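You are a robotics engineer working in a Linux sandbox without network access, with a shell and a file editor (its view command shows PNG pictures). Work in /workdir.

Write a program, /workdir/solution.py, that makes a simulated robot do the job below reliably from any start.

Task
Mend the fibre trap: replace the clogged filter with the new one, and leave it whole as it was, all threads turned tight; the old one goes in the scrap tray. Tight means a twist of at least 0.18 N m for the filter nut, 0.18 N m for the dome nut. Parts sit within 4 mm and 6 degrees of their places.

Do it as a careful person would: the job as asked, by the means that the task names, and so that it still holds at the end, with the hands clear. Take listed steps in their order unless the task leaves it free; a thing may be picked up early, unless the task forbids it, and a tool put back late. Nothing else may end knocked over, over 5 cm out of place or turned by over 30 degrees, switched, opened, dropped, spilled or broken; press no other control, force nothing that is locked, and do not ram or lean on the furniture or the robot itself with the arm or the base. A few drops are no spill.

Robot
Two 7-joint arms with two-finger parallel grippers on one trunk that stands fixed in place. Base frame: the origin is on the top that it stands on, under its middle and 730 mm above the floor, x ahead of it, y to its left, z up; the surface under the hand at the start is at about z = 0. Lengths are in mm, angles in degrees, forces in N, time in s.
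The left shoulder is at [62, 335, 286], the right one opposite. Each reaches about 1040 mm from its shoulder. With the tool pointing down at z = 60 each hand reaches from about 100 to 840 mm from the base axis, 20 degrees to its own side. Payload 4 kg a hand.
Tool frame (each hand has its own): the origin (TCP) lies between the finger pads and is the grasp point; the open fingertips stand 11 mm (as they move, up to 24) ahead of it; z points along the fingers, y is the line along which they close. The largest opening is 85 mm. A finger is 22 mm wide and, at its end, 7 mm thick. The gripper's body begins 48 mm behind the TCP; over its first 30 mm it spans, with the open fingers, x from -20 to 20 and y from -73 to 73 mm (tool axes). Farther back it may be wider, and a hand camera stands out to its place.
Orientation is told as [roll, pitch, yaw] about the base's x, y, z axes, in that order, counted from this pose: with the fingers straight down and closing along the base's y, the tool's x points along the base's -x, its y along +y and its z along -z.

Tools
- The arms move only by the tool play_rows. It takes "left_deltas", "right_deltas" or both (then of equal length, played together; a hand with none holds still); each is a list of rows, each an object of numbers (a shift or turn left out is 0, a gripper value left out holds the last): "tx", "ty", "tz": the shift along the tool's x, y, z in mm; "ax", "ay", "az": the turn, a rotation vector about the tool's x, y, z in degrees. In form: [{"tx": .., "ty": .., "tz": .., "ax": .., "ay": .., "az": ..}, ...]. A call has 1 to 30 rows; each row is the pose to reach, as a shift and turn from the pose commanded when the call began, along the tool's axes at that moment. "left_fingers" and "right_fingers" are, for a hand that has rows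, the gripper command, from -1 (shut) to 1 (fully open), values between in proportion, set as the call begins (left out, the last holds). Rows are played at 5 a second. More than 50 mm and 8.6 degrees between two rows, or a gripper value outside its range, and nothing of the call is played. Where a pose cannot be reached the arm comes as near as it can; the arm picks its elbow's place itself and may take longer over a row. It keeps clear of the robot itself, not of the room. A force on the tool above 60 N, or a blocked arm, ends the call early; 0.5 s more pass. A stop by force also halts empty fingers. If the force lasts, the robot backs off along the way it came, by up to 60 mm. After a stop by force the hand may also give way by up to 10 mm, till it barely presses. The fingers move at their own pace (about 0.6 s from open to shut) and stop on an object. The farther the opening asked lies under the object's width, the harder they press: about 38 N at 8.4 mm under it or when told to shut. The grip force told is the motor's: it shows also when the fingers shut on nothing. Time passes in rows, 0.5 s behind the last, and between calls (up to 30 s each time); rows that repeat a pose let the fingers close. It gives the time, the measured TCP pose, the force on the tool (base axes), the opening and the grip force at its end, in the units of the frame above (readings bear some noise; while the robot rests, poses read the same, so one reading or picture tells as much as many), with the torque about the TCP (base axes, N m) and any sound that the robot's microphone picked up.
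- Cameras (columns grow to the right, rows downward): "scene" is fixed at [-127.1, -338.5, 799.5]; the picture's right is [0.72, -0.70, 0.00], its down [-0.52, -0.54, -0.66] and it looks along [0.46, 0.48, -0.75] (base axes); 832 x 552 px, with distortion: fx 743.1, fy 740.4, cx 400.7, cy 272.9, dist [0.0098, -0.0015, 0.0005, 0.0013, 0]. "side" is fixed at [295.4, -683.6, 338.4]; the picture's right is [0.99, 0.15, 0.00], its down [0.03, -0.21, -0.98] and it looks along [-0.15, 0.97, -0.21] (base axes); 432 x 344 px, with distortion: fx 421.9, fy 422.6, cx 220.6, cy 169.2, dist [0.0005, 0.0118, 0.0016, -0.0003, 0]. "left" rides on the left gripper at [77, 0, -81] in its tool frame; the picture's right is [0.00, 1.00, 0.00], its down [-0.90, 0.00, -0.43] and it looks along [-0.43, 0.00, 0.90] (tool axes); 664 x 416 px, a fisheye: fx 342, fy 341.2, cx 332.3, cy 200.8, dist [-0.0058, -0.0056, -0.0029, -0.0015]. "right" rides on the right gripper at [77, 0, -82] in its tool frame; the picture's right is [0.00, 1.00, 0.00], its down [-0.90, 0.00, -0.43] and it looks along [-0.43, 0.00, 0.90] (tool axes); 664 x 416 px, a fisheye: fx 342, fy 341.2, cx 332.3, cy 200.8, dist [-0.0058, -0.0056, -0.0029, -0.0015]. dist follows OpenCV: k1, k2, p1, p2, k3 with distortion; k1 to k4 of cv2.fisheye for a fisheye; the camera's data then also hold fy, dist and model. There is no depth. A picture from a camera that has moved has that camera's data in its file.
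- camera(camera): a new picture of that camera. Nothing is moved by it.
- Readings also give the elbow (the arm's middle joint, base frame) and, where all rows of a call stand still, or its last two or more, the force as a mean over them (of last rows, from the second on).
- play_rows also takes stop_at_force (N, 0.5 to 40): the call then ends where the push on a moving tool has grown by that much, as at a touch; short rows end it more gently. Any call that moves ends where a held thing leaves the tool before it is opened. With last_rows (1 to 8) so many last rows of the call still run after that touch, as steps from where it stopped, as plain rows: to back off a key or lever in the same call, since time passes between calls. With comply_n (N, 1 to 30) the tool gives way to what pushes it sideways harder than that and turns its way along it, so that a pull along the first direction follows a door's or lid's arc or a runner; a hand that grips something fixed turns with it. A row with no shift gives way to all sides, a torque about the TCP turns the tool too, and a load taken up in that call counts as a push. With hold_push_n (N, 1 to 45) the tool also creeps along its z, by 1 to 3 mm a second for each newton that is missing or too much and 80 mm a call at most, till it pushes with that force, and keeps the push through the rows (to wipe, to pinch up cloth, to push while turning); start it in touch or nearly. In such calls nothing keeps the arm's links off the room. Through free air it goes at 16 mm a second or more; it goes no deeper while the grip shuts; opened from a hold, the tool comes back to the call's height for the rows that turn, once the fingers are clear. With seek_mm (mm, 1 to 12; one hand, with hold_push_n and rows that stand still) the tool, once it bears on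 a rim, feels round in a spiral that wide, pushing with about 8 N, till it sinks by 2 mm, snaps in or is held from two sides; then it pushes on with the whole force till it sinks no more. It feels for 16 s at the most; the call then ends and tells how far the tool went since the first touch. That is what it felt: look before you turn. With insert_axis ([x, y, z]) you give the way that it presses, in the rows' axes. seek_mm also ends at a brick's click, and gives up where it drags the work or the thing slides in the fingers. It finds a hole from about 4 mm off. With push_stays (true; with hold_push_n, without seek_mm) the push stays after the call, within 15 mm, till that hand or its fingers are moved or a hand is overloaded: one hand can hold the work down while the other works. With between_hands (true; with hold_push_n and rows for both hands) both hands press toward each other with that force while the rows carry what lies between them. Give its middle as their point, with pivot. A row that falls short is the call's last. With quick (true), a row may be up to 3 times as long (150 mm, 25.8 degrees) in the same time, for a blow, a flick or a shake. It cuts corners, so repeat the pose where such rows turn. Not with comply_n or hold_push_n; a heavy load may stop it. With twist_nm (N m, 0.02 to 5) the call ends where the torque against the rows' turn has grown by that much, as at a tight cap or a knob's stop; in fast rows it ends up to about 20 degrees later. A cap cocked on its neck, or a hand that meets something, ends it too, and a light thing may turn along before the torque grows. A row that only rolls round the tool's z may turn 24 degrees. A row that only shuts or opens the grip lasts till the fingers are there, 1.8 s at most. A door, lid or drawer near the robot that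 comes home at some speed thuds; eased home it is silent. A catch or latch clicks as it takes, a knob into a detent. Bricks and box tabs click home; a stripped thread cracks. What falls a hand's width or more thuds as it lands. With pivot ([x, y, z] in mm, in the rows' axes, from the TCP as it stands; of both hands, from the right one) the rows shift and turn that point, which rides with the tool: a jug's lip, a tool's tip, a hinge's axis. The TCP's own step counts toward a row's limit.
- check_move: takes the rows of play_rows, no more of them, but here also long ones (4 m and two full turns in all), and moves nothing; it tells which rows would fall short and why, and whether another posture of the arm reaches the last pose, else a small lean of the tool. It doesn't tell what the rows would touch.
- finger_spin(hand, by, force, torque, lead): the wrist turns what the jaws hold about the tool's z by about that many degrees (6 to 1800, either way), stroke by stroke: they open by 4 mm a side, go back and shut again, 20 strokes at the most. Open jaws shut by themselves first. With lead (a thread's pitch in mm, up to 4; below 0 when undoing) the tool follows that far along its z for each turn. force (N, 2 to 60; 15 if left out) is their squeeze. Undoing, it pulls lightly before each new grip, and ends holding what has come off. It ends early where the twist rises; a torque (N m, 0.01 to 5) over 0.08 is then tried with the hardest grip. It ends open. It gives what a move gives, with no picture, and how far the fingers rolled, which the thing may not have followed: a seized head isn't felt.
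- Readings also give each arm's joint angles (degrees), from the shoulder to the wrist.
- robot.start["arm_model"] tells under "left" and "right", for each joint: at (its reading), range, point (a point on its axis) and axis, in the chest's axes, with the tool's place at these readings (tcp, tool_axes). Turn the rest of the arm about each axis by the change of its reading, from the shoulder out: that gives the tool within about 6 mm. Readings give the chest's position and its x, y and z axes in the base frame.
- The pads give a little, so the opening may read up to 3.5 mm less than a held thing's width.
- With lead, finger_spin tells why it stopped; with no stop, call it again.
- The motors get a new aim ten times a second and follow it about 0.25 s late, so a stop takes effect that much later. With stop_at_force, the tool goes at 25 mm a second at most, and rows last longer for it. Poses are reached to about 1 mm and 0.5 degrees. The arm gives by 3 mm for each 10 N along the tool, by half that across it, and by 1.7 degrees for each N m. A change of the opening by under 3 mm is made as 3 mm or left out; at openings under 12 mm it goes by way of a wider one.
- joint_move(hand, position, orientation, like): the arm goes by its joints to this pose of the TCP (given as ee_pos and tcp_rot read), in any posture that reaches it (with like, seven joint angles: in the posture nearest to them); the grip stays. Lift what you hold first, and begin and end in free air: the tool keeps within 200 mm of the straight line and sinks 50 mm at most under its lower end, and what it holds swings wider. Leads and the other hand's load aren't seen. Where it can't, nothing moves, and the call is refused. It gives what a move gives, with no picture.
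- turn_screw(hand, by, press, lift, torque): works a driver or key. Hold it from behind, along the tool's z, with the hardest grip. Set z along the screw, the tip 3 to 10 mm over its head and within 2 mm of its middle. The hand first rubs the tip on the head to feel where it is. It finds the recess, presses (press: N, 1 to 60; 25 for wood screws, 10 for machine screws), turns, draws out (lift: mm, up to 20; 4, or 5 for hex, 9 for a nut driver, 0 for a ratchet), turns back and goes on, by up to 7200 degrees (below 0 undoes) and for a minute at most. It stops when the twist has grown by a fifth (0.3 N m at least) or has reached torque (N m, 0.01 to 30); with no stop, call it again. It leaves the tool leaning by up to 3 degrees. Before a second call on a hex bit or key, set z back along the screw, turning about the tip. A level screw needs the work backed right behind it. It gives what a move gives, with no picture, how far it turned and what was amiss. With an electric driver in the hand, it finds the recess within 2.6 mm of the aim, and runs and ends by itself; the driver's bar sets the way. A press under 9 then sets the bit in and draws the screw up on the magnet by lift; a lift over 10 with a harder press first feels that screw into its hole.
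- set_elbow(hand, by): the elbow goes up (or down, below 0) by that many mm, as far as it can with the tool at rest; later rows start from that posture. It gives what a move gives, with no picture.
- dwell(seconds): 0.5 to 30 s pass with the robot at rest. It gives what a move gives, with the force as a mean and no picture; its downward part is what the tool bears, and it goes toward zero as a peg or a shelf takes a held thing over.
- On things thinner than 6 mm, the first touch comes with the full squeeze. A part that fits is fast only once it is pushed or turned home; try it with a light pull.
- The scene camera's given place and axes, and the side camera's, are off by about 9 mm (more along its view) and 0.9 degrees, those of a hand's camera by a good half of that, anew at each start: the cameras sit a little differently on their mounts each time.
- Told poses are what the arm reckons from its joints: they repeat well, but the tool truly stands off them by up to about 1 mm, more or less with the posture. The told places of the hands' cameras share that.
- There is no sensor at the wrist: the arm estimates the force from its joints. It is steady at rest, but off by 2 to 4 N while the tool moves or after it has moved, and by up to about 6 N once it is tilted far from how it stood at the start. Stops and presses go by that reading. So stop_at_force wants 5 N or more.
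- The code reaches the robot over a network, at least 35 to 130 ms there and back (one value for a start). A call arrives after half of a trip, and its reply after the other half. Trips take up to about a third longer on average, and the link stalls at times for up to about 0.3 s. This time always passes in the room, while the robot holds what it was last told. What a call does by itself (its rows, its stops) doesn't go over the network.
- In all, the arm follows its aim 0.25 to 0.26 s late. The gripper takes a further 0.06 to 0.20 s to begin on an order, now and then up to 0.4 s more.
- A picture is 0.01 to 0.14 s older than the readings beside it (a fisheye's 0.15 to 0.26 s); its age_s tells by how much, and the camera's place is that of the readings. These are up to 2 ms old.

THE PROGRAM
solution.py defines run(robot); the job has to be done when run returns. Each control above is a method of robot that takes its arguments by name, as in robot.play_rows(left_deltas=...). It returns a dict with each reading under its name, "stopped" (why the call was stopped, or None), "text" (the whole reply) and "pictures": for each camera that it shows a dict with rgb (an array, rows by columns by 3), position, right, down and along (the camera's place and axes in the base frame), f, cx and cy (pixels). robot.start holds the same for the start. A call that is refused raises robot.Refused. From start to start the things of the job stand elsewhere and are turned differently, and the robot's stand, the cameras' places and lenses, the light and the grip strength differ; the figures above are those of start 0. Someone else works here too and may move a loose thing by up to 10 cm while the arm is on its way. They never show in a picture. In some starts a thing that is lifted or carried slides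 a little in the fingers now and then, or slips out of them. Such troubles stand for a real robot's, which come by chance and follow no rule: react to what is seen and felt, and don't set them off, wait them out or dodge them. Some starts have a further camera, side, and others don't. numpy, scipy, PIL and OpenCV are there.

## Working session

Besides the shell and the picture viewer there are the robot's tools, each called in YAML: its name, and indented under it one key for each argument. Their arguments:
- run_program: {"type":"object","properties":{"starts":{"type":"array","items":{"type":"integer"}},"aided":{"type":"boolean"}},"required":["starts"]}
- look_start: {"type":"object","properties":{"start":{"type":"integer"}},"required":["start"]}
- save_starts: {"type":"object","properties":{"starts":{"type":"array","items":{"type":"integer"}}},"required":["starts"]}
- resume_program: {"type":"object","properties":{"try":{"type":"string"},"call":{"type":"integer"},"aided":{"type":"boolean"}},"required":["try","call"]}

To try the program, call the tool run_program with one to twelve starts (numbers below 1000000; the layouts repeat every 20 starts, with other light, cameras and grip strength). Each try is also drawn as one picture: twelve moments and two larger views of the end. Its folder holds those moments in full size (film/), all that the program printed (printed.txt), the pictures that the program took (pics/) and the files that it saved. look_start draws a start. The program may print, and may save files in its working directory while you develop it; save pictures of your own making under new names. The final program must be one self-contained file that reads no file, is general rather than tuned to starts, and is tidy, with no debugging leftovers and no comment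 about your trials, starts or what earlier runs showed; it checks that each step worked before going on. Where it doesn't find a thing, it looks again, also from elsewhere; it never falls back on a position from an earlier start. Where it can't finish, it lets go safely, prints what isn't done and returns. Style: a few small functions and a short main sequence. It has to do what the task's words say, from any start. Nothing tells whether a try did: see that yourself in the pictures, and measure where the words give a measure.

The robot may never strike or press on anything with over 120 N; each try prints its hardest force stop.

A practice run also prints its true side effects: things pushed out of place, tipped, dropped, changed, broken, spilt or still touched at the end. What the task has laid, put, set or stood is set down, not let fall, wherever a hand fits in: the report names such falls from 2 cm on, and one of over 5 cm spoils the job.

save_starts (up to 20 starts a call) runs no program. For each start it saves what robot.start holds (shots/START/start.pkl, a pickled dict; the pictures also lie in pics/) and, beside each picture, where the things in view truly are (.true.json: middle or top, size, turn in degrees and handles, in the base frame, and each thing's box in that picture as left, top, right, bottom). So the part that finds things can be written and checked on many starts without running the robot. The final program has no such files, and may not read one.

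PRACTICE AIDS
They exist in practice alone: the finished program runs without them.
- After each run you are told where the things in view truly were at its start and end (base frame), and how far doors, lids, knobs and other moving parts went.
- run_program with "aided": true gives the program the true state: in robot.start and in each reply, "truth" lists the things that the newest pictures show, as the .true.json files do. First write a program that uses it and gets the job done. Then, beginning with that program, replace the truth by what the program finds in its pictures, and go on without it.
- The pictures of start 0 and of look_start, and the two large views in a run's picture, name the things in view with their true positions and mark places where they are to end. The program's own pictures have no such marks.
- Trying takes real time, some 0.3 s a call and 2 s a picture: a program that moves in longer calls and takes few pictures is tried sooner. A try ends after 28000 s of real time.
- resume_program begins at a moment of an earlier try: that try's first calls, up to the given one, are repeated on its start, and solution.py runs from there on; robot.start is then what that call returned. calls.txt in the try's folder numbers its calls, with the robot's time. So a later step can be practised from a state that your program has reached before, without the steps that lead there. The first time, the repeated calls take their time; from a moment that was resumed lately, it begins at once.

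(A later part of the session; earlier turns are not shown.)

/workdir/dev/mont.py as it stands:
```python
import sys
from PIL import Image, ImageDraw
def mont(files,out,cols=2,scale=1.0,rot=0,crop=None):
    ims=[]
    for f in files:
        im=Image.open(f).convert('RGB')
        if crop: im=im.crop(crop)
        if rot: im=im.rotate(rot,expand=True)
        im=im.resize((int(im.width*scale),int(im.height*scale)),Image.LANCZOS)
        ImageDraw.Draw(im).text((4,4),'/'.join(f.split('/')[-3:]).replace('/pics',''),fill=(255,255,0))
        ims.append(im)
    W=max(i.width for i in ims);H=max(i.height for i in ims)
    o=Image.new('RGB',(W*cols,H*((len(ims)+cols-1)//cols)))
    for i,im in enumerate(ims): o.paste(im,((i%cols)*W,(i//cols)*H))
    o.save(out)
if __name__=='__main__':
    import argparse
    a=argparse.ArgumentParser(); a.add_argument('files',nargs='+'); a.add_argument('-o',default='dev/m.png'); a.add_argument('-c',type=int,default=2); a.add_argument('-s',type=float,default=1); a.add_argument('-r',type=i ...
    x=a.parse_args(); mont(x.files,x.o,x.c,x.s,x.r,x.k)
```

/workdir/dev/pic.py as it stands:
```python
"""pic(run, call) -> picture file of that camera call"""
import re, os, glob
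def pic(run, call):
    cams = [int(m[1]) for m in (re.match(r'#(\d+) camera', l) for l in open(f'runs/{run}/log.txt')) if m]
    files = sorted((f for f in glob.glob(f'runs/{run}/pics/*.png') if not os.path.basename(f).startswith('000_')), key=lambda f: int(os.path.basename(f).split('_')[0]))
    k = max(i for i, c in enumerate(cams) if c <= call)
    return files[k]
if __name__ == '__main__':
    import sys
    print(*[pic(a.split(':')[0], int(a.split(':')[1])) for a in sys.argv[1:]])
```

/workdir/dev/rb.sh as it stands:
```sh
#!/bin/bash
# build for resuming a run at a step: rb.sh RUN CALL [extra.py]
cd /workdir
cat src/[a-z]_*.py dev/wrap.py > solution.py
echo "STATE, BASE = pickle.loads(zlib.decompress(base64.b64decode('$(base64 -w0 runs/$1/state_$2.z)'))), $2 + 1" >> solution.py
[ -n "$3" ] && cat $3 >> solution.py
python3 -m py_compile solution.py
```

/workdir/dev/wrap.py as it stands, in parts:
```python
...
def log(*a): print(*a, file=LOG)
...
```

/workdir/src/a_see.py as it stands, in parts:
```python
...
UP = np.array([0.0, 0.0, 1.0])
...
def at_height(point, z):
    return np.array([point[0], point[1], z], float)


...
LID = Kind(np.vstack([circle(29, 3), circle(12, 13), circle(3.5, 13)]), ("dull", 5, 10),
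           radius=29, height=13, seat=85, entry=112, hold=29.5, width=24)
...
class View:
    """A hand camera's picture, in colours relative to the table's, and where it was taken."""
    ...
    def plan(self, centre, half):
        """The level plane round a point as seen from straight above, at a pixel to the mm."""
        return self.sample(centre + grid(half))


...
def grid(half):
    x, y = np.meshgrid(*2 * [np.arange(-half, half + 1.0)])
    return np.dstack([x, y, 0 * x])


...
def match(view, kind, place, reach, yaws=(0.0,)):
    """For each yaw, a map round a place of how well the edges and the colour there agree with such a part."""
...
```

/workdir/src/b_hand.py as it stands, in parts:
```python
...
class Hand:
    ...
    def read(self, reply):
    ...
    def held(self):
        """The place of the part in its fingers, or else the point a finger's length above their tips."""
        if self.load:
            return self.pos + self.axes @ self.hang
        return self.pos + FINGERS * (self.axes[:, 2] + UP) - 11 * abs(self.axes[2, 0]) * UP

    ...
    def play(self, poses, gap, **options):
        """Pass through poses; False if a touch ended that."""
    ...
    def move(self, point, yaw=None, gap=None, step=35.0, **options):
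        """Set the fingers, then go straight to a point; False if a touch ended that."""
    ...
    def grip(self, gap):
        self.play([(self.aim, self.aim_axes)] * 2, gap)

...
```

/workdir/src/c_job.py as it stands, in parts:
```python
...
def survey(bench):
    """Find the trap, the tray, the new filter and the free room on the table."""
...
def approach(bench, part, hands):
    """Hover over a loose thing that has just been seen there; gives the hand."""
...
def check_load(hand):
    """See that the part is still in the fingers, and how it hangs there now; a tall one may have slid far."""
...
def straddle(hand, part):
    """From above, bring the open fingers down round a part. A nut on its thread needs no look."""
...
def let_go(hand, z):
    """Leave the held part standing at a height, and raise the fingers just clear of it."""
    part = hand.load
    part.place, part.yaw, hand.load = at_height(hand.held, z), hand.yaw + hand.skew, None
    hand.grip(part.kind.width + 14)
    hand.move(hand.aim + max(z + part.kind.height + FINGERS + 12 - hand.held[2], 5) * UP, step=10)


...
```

View /workdir/dev/m.png

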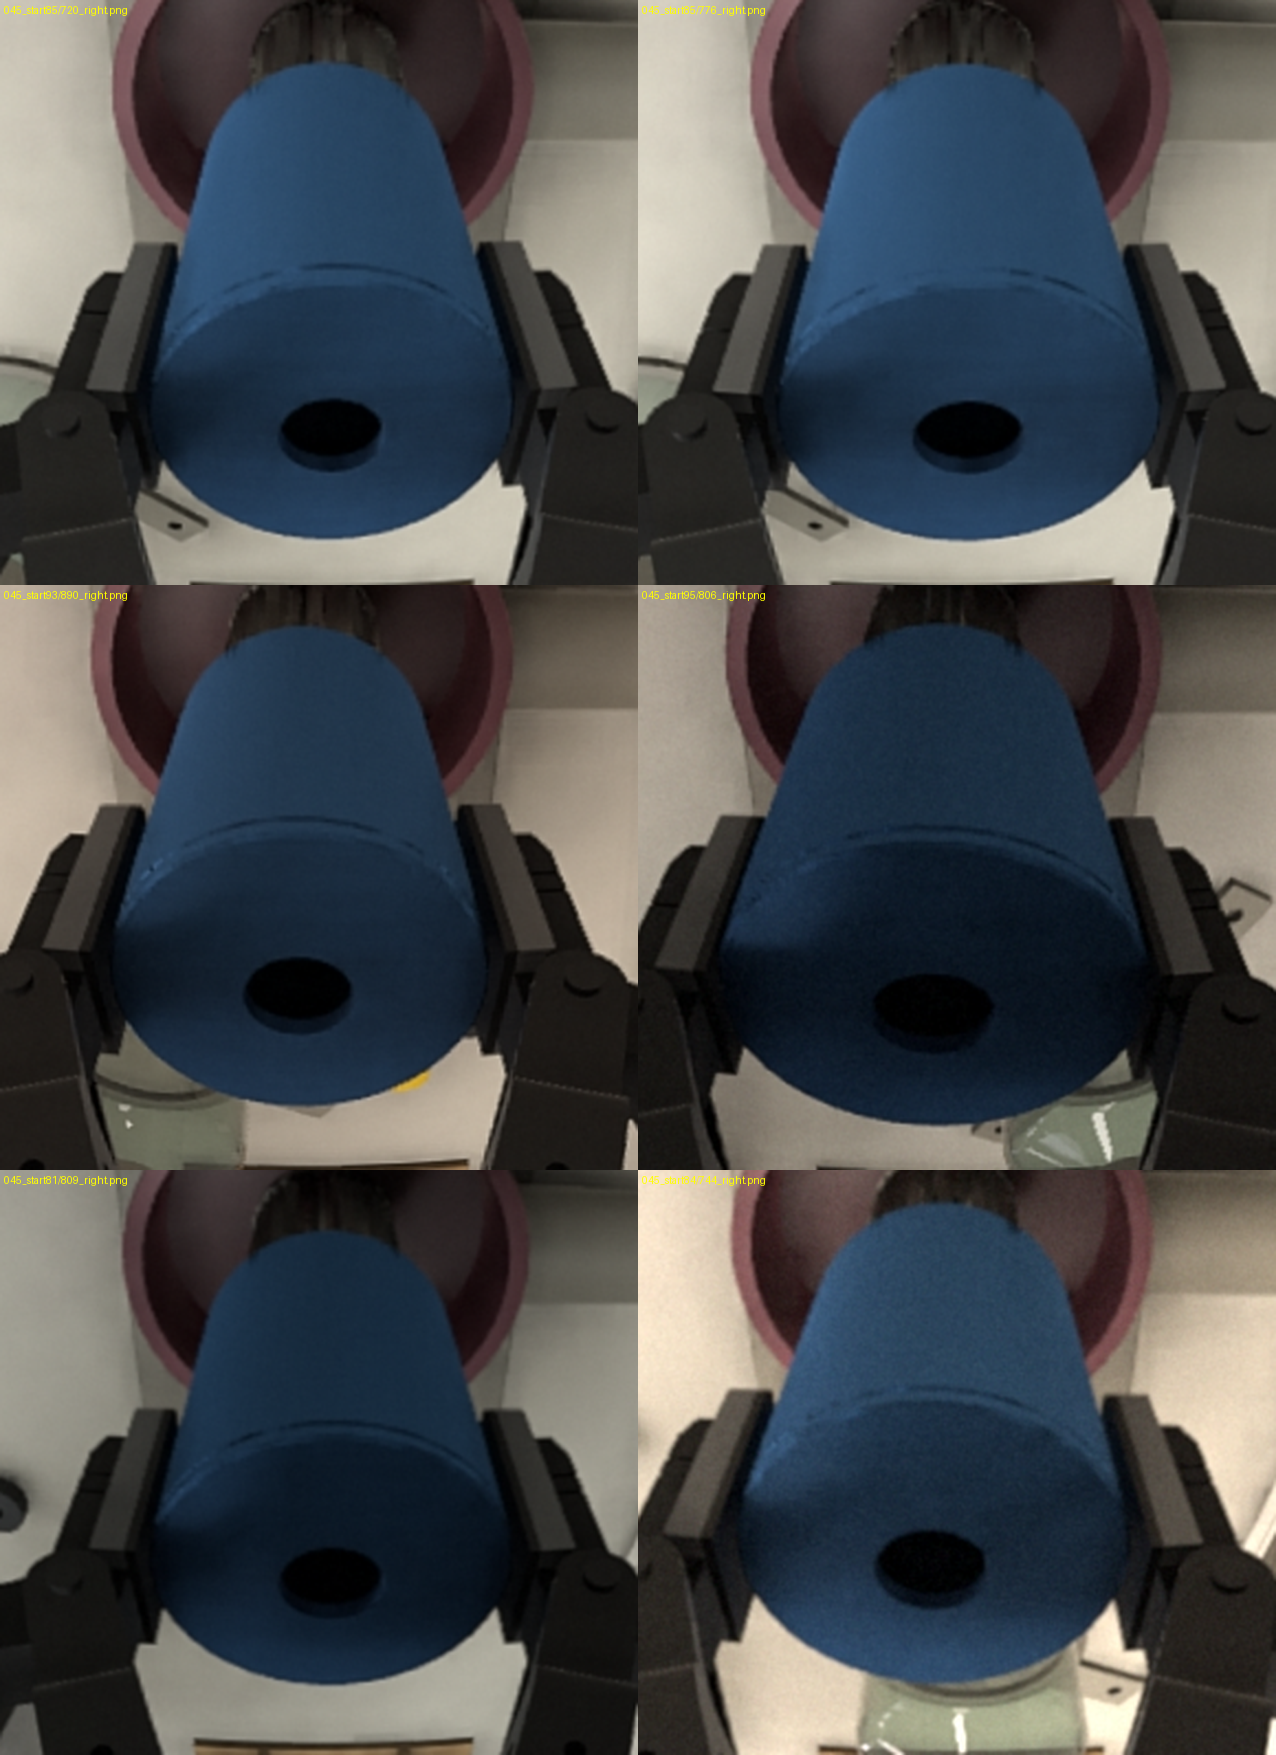

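```bash
cd /workdir && cat > dev/w7.py <<'E'
def raw(hand, poses, gap, **o):
    try: hand.play(poses, gap, **o); return ''
    except Trouble as e: return 'X'
def trial(bench, hand, part, seq):
    straddle(hand, part)
    out = []
    for g in seq:
        x = raw(hand, [(hand.aim, hand.aim_axes)] * 2, g)
        out.append('%s:%.1f/%.1f%s' % (g, hand.gap, hand.force, x))
    hand.hang, hand.skew, hand.load = (part.place - hand.pos) @ hand.axes, 0.0, part
    z = hand.aim[2]
    for dz, n in ((0, 5), (8, 8)):
        x = raw(hand, [(hand.aim + dz * UP * (k + 1) / n, hand.aim_axes) for k in range(n)], None)
        out.append('%.1f/%.1f%s' % (hand.gap, hand.force, x))
    for k in range(2):
        x = ''
        for d in (25, -25):
            x += raw(hand, [(hand.aim + np.array([d, 0, 0]), hand.aim_axes)], None)
        out.append('%.1f/%.1f%s' % (hand.gap, hand.force, x))
    try: check_load(hand)
    except Trouble: out.append('lost')
    out.append('z%.1f' % hand.held[2])
    raw(hand, [(at_height(hand.aim, z + (hand.aim[2] - z) * (1 - (k + 1) / 8)), hand.aim_axes) for k in range(8)], None)
    try: let_go(hand, 0)
    except Trouble: hand.load = None; hand.grip(71); hand.move(at_height(hand.aim, 105))
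    log('TRIAL', *out)
def attempt(bench, step, *part, _a=attempt):
    if step.__name__ == 'refit' and part[0].name == 'sleeve':
        global STATE
        STATE = None
        hand = approach(bench, part[0], bench.hands)
        for k in range(3):
            for seq in ([54], [55], [56], [60, 55], [58.5, 55.5], [58, 55], [57.2, 54], [45, 55]):
                try: trial(bench, hand, part[0], seq)
                except Trouble as e:
                    log('TRIAL trouble', e); hand.load = None; hand.grip(71); hand.move(at_height(hand.aim, 215)); hand = approach(bench, part[0], [hand])
        raise SystemError
    return _a(bench, step, *part)
E
dev/rb.sh 045_start93 659 dev/w7.py; grep -n "== STEP refit sleeve" runs/045_start93/log.txt; sed -n 1,5p runs/045_start93/calls.txt | cut -c1-200; grep -c . runs/045_start93/calls.txt; awk 'NR>=657 && NR<=662' runs/045_start93/calls.txt | cut -c1-160; grep '^#659 \|^#658 ' runs/045_start93/log.txt | cut -c1-100
python3 dev/mont.py $(python3 dev/pic.py 045_start88:722 045_start88:899 045_start88:905 045_start88:742) -c 2 -s 1
```

```text
793:== STEP refit sleeve @659
1 9.2 s joint_move
2 17.0 s joint_move
3 20.4 s joint_move
4 21.4 s play_rows
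5 24.4 s play_rows
1037
657 1357.3 s play_rows
658 1358.4 s dwell
659 1358.5 s camera
660 1358.8 s check_move
661 1360.0 s play_rows
662 1360.8 s play_rows
#659 camera right
```

View /workdir/dev/m.png

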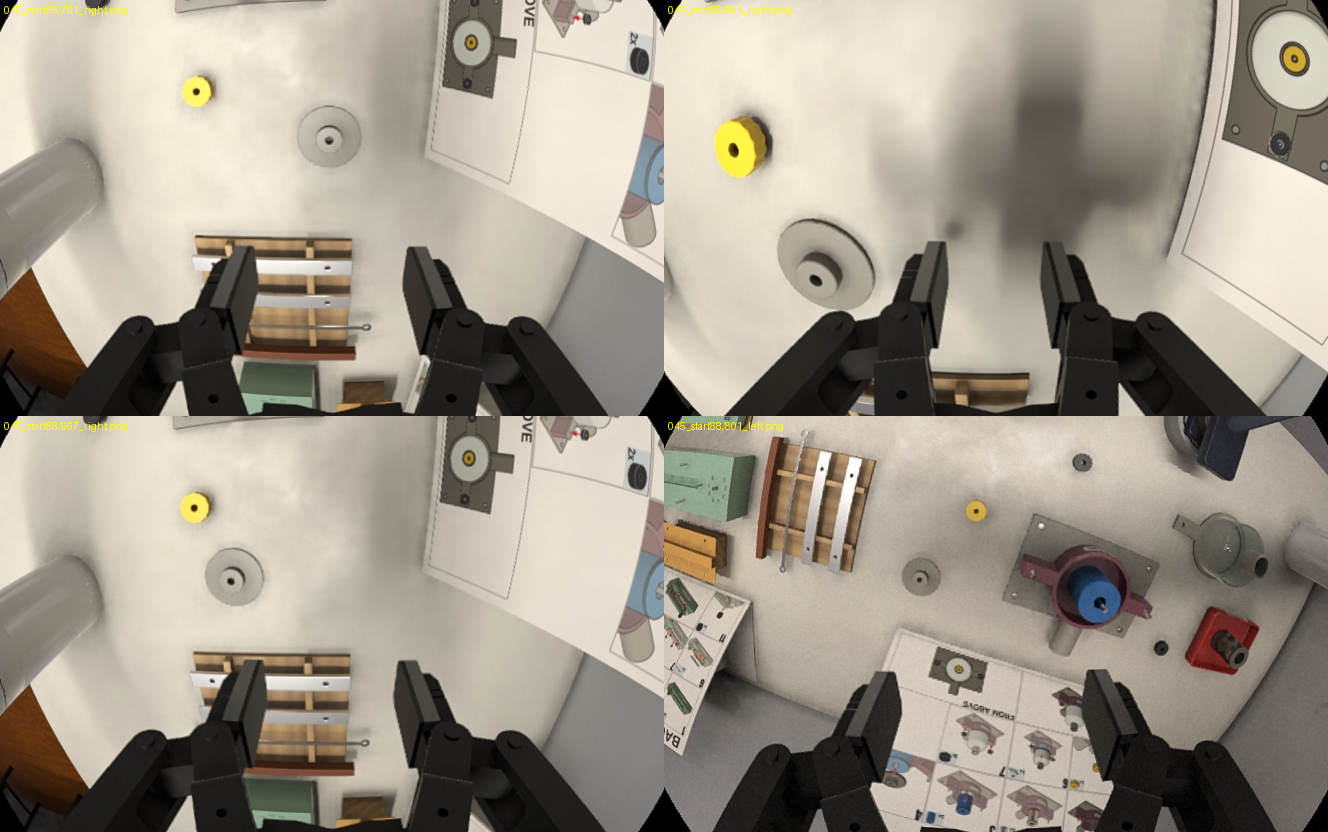

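resume_program:
  try: "045_start93"
  call: 659
  aided: true

```text
start 93: the program ran to its end; ended at 2054 s after 590 calls; force stops 0; side effects: none; picture: runs/046_start93/film.png
truly, at the start (base frame, mm): new filter middle [92.0, 63.0, 34.0], turned 32.0 degrees; foam sleeve middle [237.0, 30.0, 51.0], turned -90.0 degrees; filter lid middle [237.0, 30.0, 92.0], turned -90.0 degrees; trap dome middle [237.0, 30.0, 106.0], turned -90.0 degrees; filter nut middle [237.0, 30.0, 105.0], turned -90.0 degrees; dome nut middle [237.0, 118.0, 63.0], turned -90.0 degrees; dome nut middle [237.0, -58.0, 63.0], turned -90.0 degrees; scrap tray top [251.0, 265.0, 4.0], turned 50.0 degrees; fibre trap leaflet middle [490.0, -47.0, 133.0], turned -81.0 degrees; scrap tray middle [251.0, 265.0, 15.0], turned 50.0 degrees
truly, at the end (base frame, mm): new filter middle [238.0, 31.0, 48.0], turned 67.0 degrees; foam sleeve middle [77.0, 181.0, 35.0], turned 129.0 degrees; filter lid middle [150.0, 190.0, 7.0], turned -160.0 degrees; trap dome middle [161.0, -181.0, 56.0], turned -29.0 degrees; filter nut middle [281.0, -190.0, 7.0], turned 84.0 degrees; dome nut middle [131.0, 151.0, 7.0], turned -54.0 degrees; dome nut middle [311.0, -151.0, 7.0], turned 7.0 degrees; clogged filter middle [252.0, 261.0, 38.0], turned -99.0 degrees; scrap tray top [251.0, 265.0, 4.0], turned 50.0 degrees; scrap tray middle [251.0, 265.0, 15.0], turned 50.0 degrees
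calls 589 t 2053.5 cpu 7
```

```bash
cd /workdir; grep TRIAL runs/046_start93/log.txt; ls dev
```

```text
TRIAL 54:53.2/0.9 53.6/1.1 53.2/0.9 53.2/0.7 53.6/0.8 z6.2
TRIAL 55:53.6/1.6 53.6/1.1 53.6/1.0 53.6/1.5 53.6/0.9 z7.8
TRIAL 56:56.8/1.0 56.8/1.0 56.8/0.9 56.8/0.3 56.8/1.0 z7.4
TRIAL 60:60.4/0.1 55:54.0/0.9 54.0/1.7 54.0/1.2 54.0/0.8 54.0/1.1 z6.8
TRIAL 58.5:58.8/0.1 55.5:56.4/1.0 56.0/1.1 56.4/0.7 56.4/1.2 56.4/0.9 z8.0
TRIAL 58:58.0/0.1 55:55.6/0.8 55.6/1.1 55.6/1.0 55.6/0.7 55.6/0.8 z7.5
TRIAL 57.2:57.6/0.1 54:54.0/1.3 54.0/1.0 54.0/1.2 54.0/1.1 54.0/1.3 z7.4
TRIAL 45:46.4/3.7 55:55.2/0.9 55.6/1.4 55.6/1.0 55.6/1.4 55.6/1.3 z8.0
TRIAL 54:52.4/1.0 52.4/1.0 52.4/1.5 52.4/1.7 52.4/0.8 z7.5
TRIAL 55:53.6/1.2 54.0/1.2 53.6/1.1 53.6/1.5 54.0/0.5 z7.5
TRIAL 56:56.8/0.5 56.8/0.5 56.8/1.1 56.8/0.8 56.8/0.9 z8.0
TRIAL 60:60.0/0.2 55:55.2/1.0 55.2/0.9 55.2/0.4 55.2/1.0 55.2/1.1 z7.2
TRIAL 58.5:58.4/0.1 55.5:55.6/1.6 55.6/1.4 55.6/0.6 55.6/1.0 55.6/0.7 z7.2
TRIAL 58:58.4/0.2 55:54.0/1.0 54.0/1.2 54.0/1.6 54.0/1.5 54.0/1.0 z7.5
TRIAL 57.2:58.0/0.0 54:54.4/1.6 54.4/1.6 54.4/1.0 54.4/0.7 54.4/1.1 z7.3
TRIAL 45:46.4/4.4 55:55.6/1.6 55.6/1.2 56.0/1.7 55.6/0.9 55.6/0.7 z4.1
TRIAL 54:53.2/0.9 53.2/1.2X 53.2/1.0 53.2/1.1 53.2/1.3 z7.8
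TRIAL 55:55.6/1.1 55.6/1.0 55.6/1.2 55.6/0.7 55.6/0.1 z7.8
TRIAL 56:56.8/0.9 56.8/0.7 56.8/0.4 56.8/0.6 56.8/0.3 z8.2
TRIAL 60:59.6/0.1 55:55.2/1.1 55.2/0.3 55.2/0.6 55.2/1.0 55.2/0.6 z6.6
TRIAL 58.5:59.2/0.0 55.5:56.4/0.9 56.4/1.3 56.4/0.9 56.4/1.2 56.4/1.1 z7.9
TRIAL 58:58.4/0.0 55:55.6/0.9 55.6/0.8 55.6/0.9 55.6/0.2 55.6/0.8 z7.5
TRIAL 57.2:57.6/0.1 54:52.8/1.9 52.8/0.9 52.8/1.2 52.8/1.0 52.8/1.0 z6.8
TRIAL 45:46.8/5.0X 55:56.0/0.5 56.0/1.1 56.0/0.9 56.0/1.4 56.0/1.0 z2.9
arm0.py
build.sh
cam.py
ctx.sh
ed.py
lg.sh
lib.py
m.png
m1.png
m2.png
mont.py
pic.py
rb.sh
scenes0.png
scenes12.png
scenes18.png
scenes6.png
see0.py
sleeve.py
slips.py
spy.py
src_v1
summ.py
t1.py
t2.py
t3.py
t4.py
t5.py
t6.py
t7.py
tw.py
w0.py
w1.py
w2.py
w3.py
w4.py
w5.py
w6.py
w7.py
wrap.py
x0.py
x1.py
x2.py
x3.py
x4.py
x5.py
x6.py
x7.py
x8.py
x9.py
xb.sh
y1.py
y2.py
y3.py
y4.py
y5.py
y6.py
y7.py
y8.py
y9.py
z0.py
z1.py
z2.py
z3.py
z4.py
z5.py
zoom.py
```

```bash
cd /workdir && cat > dev/v1.py <<'E'
import sys, re, os, glob, json, pickle
import numpy as np
from PIL import Image
from multiprocessing import Pool
src = ''.join(open(f).read() for f in sorted(glob.glob('/workdir/src/[a-z]_*.py')))
exec(src)
def views_of(run):
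    cams = [int(m[1]) for m in (re.match(r'#(\d+) camera', l) for l in open(f'{run}/log.txt')) if m]
    files = sorted((f for f in glob.glob(f'{run}/pics/*.png') if not os.path.basename(f).startswith('000_')), key=lambda f: int(os.path.basename(f).split('_')[0]))
    return dict(zip(cams, files))
def load(f, mounts):
    p = json.load(open(f[:-4] + '.json')); p['rgb'] = np.array(Image.open(f).convert('RGB'))
    return View(p, mounts['right' in os.path.basename(f)])
def one(run):
    try: sv = pickle.load(open(run + '/survey.pkl', 'rb'))
    except Exception: return ''
    V = views_of(run); out = []; n = 0; f = None
    for l in open(run + '/log.txt'):
        m = re.match(r'#(\d+) camera', l)
        if m: f = V.get(int(m[1]))
        m = re.match(r' +see LID (\w+) r (\d+) \[(.*?)\] yaw \S+ q (\S+)', l)
        if m and f and float(m[4]) > 0.15 and m[2] == '8':
            p = np.array(m[3].split(), float); v = load(f, sv['mounts'])
            pl = v.plan(p + 13 * UP, 12); r = norm(grid(12), axis=2)
            c = np.median(pl[(r > 5) & (r < 10)], axis=0)
            out.append('%s z%d g%.2f r/g%.2f b/g%.2f q%s' % (m[1][0], p[2], c[1], c[0] / c[1], c[2] / c[1], m[4]))
    return os.path.basename(run) + ' ' + ' | '.join(out[:7])
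if __name__ == '__main__':
    for o in Pool(8).map(one, sorted(glob.glob('runs/045_*') + glob.glob('runs/038_*'))): print(o)
E
python3 dev/v1.py | sed 's/ r\/g/,/g; s/ b\/g/,/g'
```

```text
038_start60 c z85 g0.28,1.03,0.92 q0.56 | c z122 g0.19,1.05,0.90 q0.58 | c z185 g0.27,1.03,0.93 q0.61 | c z0 g0.43,1.03,0.94 q0.63 | w z0 g0.75,0.99,1.00 q0.24 | w z0 g0.10,0.96,1.00 q0.27 | w z0 g0.14,0.98,1.00 q0.26
038_start61 c z85 g0.25,1.00,0.96 q0.58 | c z121 g0.19,1.01,0.95 q0.53 | c z185 g0.15,1.01,0.96 q0.58 | c z0 g0.27,1.02,0.96 q0.64 | w z0 g0.66,1.00,0.98 q0.65 | w z0 g0.73,1.00,0.99 q0.63 | w z0 g0.72,1.00,0.99 q0.65
038_start62 c z85 g0.24,1.03,0.95 q0.54 | c z121 g0.16,1.07,0.90 q0.58 | c z186 g0.22,1.03,0.94 q0.64 | c z0 g0.35,1.04,0.94 q0.61 | w z0 g0.65,0.99,0.98 q0.33 | w z0 g0.67,1.00,0.98 q0.33 | w z0 g0.45,1.02,0.95 q0.63
038_start63 c z85 g0.29,1.01,0.95 q0.61 | c z121 g0.20,1.02,0.94 q0.51 | c z186 g0.19,1.02,0.94 q0.60 | c z0 g0.30,1.01,0.95 q0.67 | w z0 g0.74,0.99,1.00 q0.56 | w z0 g0.71,1.00,0.99 q0.69 | w z0 g0.69,1.00,0.99 q0.67
038_start64 c z85 g0.20,1.01,0.96 q0.55 | c z186 g0.20,1.01,0.96 q0.62 | c z69 g0.23,1.01,0.96 q0.58 | c z185 g0.16,1.02,0.94 q0.61 | c z69 g0.17,1.03,0.93 q0.59 | c z186 g0.13,1.03,0.92 q0.63 | c z68 g0.19,1.01,0.96 q0.58
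038_start65 c z85 g0.26,1.02,0.94 q0.54 | c z122 g0.19,1.02,0.92 q0.52 | c z185 g0.27,1.02,0.95 q0.58 | c z0 g0.40,1.01,0.96 q0.64 | w z0 g0.76,1.00,0.99 q0.70 | w z0 g0.56,1.00,0.97 q0.27 | w z0 g0.64,1.00,0.97 q0.28
038_start66 c z85 g0.27,1.00,0.99 q0.54 | c z121 g0.17,1.00,0.98 q0.59 | c z185 g0.25,0.99,1.00 q0.64 | c z0 g0.39,0.95,0.99 q0.62 | w z0 g0.72,1.01,0.98 q0.28 | w z0 g0.82,1.00,1.00 q0.26 | w z0 g0.40,1.00,0.98 q0.75
038_start68 c z85 g0.33,1.01,0.97 q0.53 | c z186 g0.22,1.02,0.93 q0.54 | c z63 g0.21,1.04,0.91 q0.59 | c z186 g0.27,1.03,0.93 q0.56 | c z0 g0.55,1.03,0.94 q0.64
038_start69 c z85 g0.33,1.03,0.94 q0.57 | c z122 g0.22,1.03,0.93 q0.57 | c z187 g0.21,1.01,0.92 q0.63 | c z0 g0.42,1.03,0.94 q0.46 | w z0 g0.80,1.00,0.98 q0.49 | w z0 g0.79,1.01,0.98 q0.56 | w z0 g0.55,1.02,0.96 q0.75
038_start71 c z85 g0.30,1.03,0.93 q0.61 | c z122 g0.22,1.02,0.92 q0.55 | c z185 g0.28,1.03,0.94 q0.62 | c z0 g0.43,1.04,0.92 q0.61 | w z0 g0.65,0.99,0.99 q0.25 | w z0 g0.61,1.00,0.98 q0.31 | w z0 g0.61,0.99,0.99 q0.23
038_start73 c z85 g0.24,1.02,0.95 q0.55 | c z121 g0.15,1.05,0.92 q0.58 | c z186 g0.32,1.01,0.95 q0.63 | c z0 g0.46,1.02,0.97 q0.63 | w z0 g0.54,1.02,1.00 q0.44 | w z0 g0.35,1.01,0.97 q0.35
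038_start79 c z85 g0.34,1.00,0.98 q0.54 | c z122 g0.24,1.01,0.97 q0.58 | c z185 g0.22,1.01,0.98 q0.65 | c z0 g0.54,1.00,0.99 q0.57 | w z0 g0.57,1.00,0.98 q0.28 | w z0 g0.55,1.00,0.98 q0.30 | w z0 g0.62,1.00,0.99 q0.27
045_start81 c z85 g0.25,1.02,0.96 q0.58 | c z0 g0.28,1.03,0.97 q0.65 | w z0 g0.75,1.01,0.99 q0.19 | w z0 g0.73,1.00,0.99 q0.20 | w z0 g0.79,1.00,0.99 q0.28 | w z0 g0.68,1.01,0.98 q0.67 | w z0 g0.67,1.01,0.98 q0.71
045_start84 c z85 g0.23,1.06,0.98 q0.52 | c z0 g0.38,0.99,1.00 q0.65 | w z0 g0.81,1.01,0.96 q0.48 | w z0 g0.29,1.02,1.01 q0.25 | w z0 g0.61,1.00,0.98 q0.31 | w z0 g0.73,1.02,0.97 q0.65 | w z0 g0.46,1.00,0.98 q0.82
045_start85 c z85 g0.28,1.01,0.97 q0.52 | c z0 g0.50,1.00,0.99 q0.65 | w z0 g0.76,1.01,0.98 q0.71 | w z0 g0.12,1.00,0.95 q0.33 | w z0 g0.12,1.02,1.01 q0.27 | w z0 g0.73,1.01,0.98 q0.71 | w z0 g0.74,1.01,0.98 q0.71
045_start88 c z85 g0.33,0.98,1.03 q0.52 | c z0 g0.41,1.01,0.98 q0.70 | w z0 g0.80,1.00,1.00 q0.49 | w z0 g0.79,1.00,1.00 q0.48 | w z0 g0.79,1.00,1.00 q0.47 | w z0 g0.79,1.00,1.00 q0.47 | w z0 g0.79,1.00,1.00 q0.50
045_start90 c z85 g0.32,1.01,0.98 q0.55 | c z0 g0.40,1.01,0.97 q0.62 | w z0 g0.67,1.00,1.00 q0.27 | w z0 g0.77,1.01,0.97 q0.66 | w z0 g0.02,1.07,0.88 q0.31 | w z0 g0.81,1.00,0.98 q0.47 | w z0 g0.57,0.99,0.97 q0.24
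045_start93 c z85 g0.27,1.01,0.97 q0.55 | c z0 g0.49,1.01,0.98 q0.59 | w z0 g0.78,1.02,0.97 q0.66 | w z0 g0.71,1.01,0.99 q0.26 | w z0 g0.78,1.00,0.99 q0.32 | w z0 g0.68,1.01,0.98 q0.74 | w z0 g0.72,1.01,0.98 q0.67
045_start94 c z85 g0.19,1.03,0.94 q0.56 | c z0 g0.41,1.03,0.96 q0.64 | w z0 g0.23,1.00,0.99 q0.32 | w z0 g0.11,0.98,1.01 q0.26 | w z0 g0.47,1.02,0.93 q0.85 | c z0 g0.38,1.02,0.96 q0.58 | c z85 g0.25,1.02,0.96 q0.62
045_start95 c z85 g0.16,1.01,0.94 q0.58 | c z0 g0.36,0.99,1.01 q0.68 | w z0 g0.72,1.01,0.97 q0.28 | w z0 g0.59,1.02,0.97 q0.32 | w z0 g0.67,1.01,0.97 q0.28 | w z0 g0.80,1.01,0.97 q0.27 | w z0 g0.41,1.00,0.96 q0.80
045_start96 c z85 g0.27,0.99,0.96 q0.66 | c z0 g0.33,0.98,1.00 q0.63 | w z0 g0.73,1.01,0.99 q0.20 | w z0 g0.72,1.00,0.99 q0.69 | w z0 g0.71,1.00,0.98 q0.19 | w z0 g0.49,1.00,0.95 q0.30 | w z0 g0.80,1.01,0.97 q0.42
045_start97 c z85 g0.26,1.02,0.96 q0.58 | c z0 g0.39,1.01,0.98 q0.59 | w z0 g0.52,1.02,0.97 q0.30 | w z0 g0.90,1.01,0.99 q0.25 | w z0 g0.58,1.01,0.97 q0.29 | w z0 g0.59,1.01,0.98 q0.80 | c z0 g0.37,1.01,0.98 q0.61
045_start98 c z85 g0.30,1.02,0.98 q0.52 | c z0 g0.40,1.03,0.95 q0.64 | w z0 g0.58,1.01,0.98 q0.31 | w z0 g0.58,1.00,0.98 q0.31 | w z0 g0.60,1.00,0.99 q0.82 | c z0 g0.39,1.03,0.95 q0.64 | c z85 g0.30,1.02,0.98 q0.51
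045_start99 c z85 g0.25,1.03,0.92 q0.58 | c z0 g0.35,1.03,0.94 q0.61 | w z0 g0.65,1.00,0.99 q0.23 | w z0 g0.67,1.01,0.97 q0.73 | w z0 g0.62,1.00,0.96 q0.21 | w z0 g0.60,1.01,0.98 q0.79 | c z0 g0.34,1.03,0.92 q0.63
```

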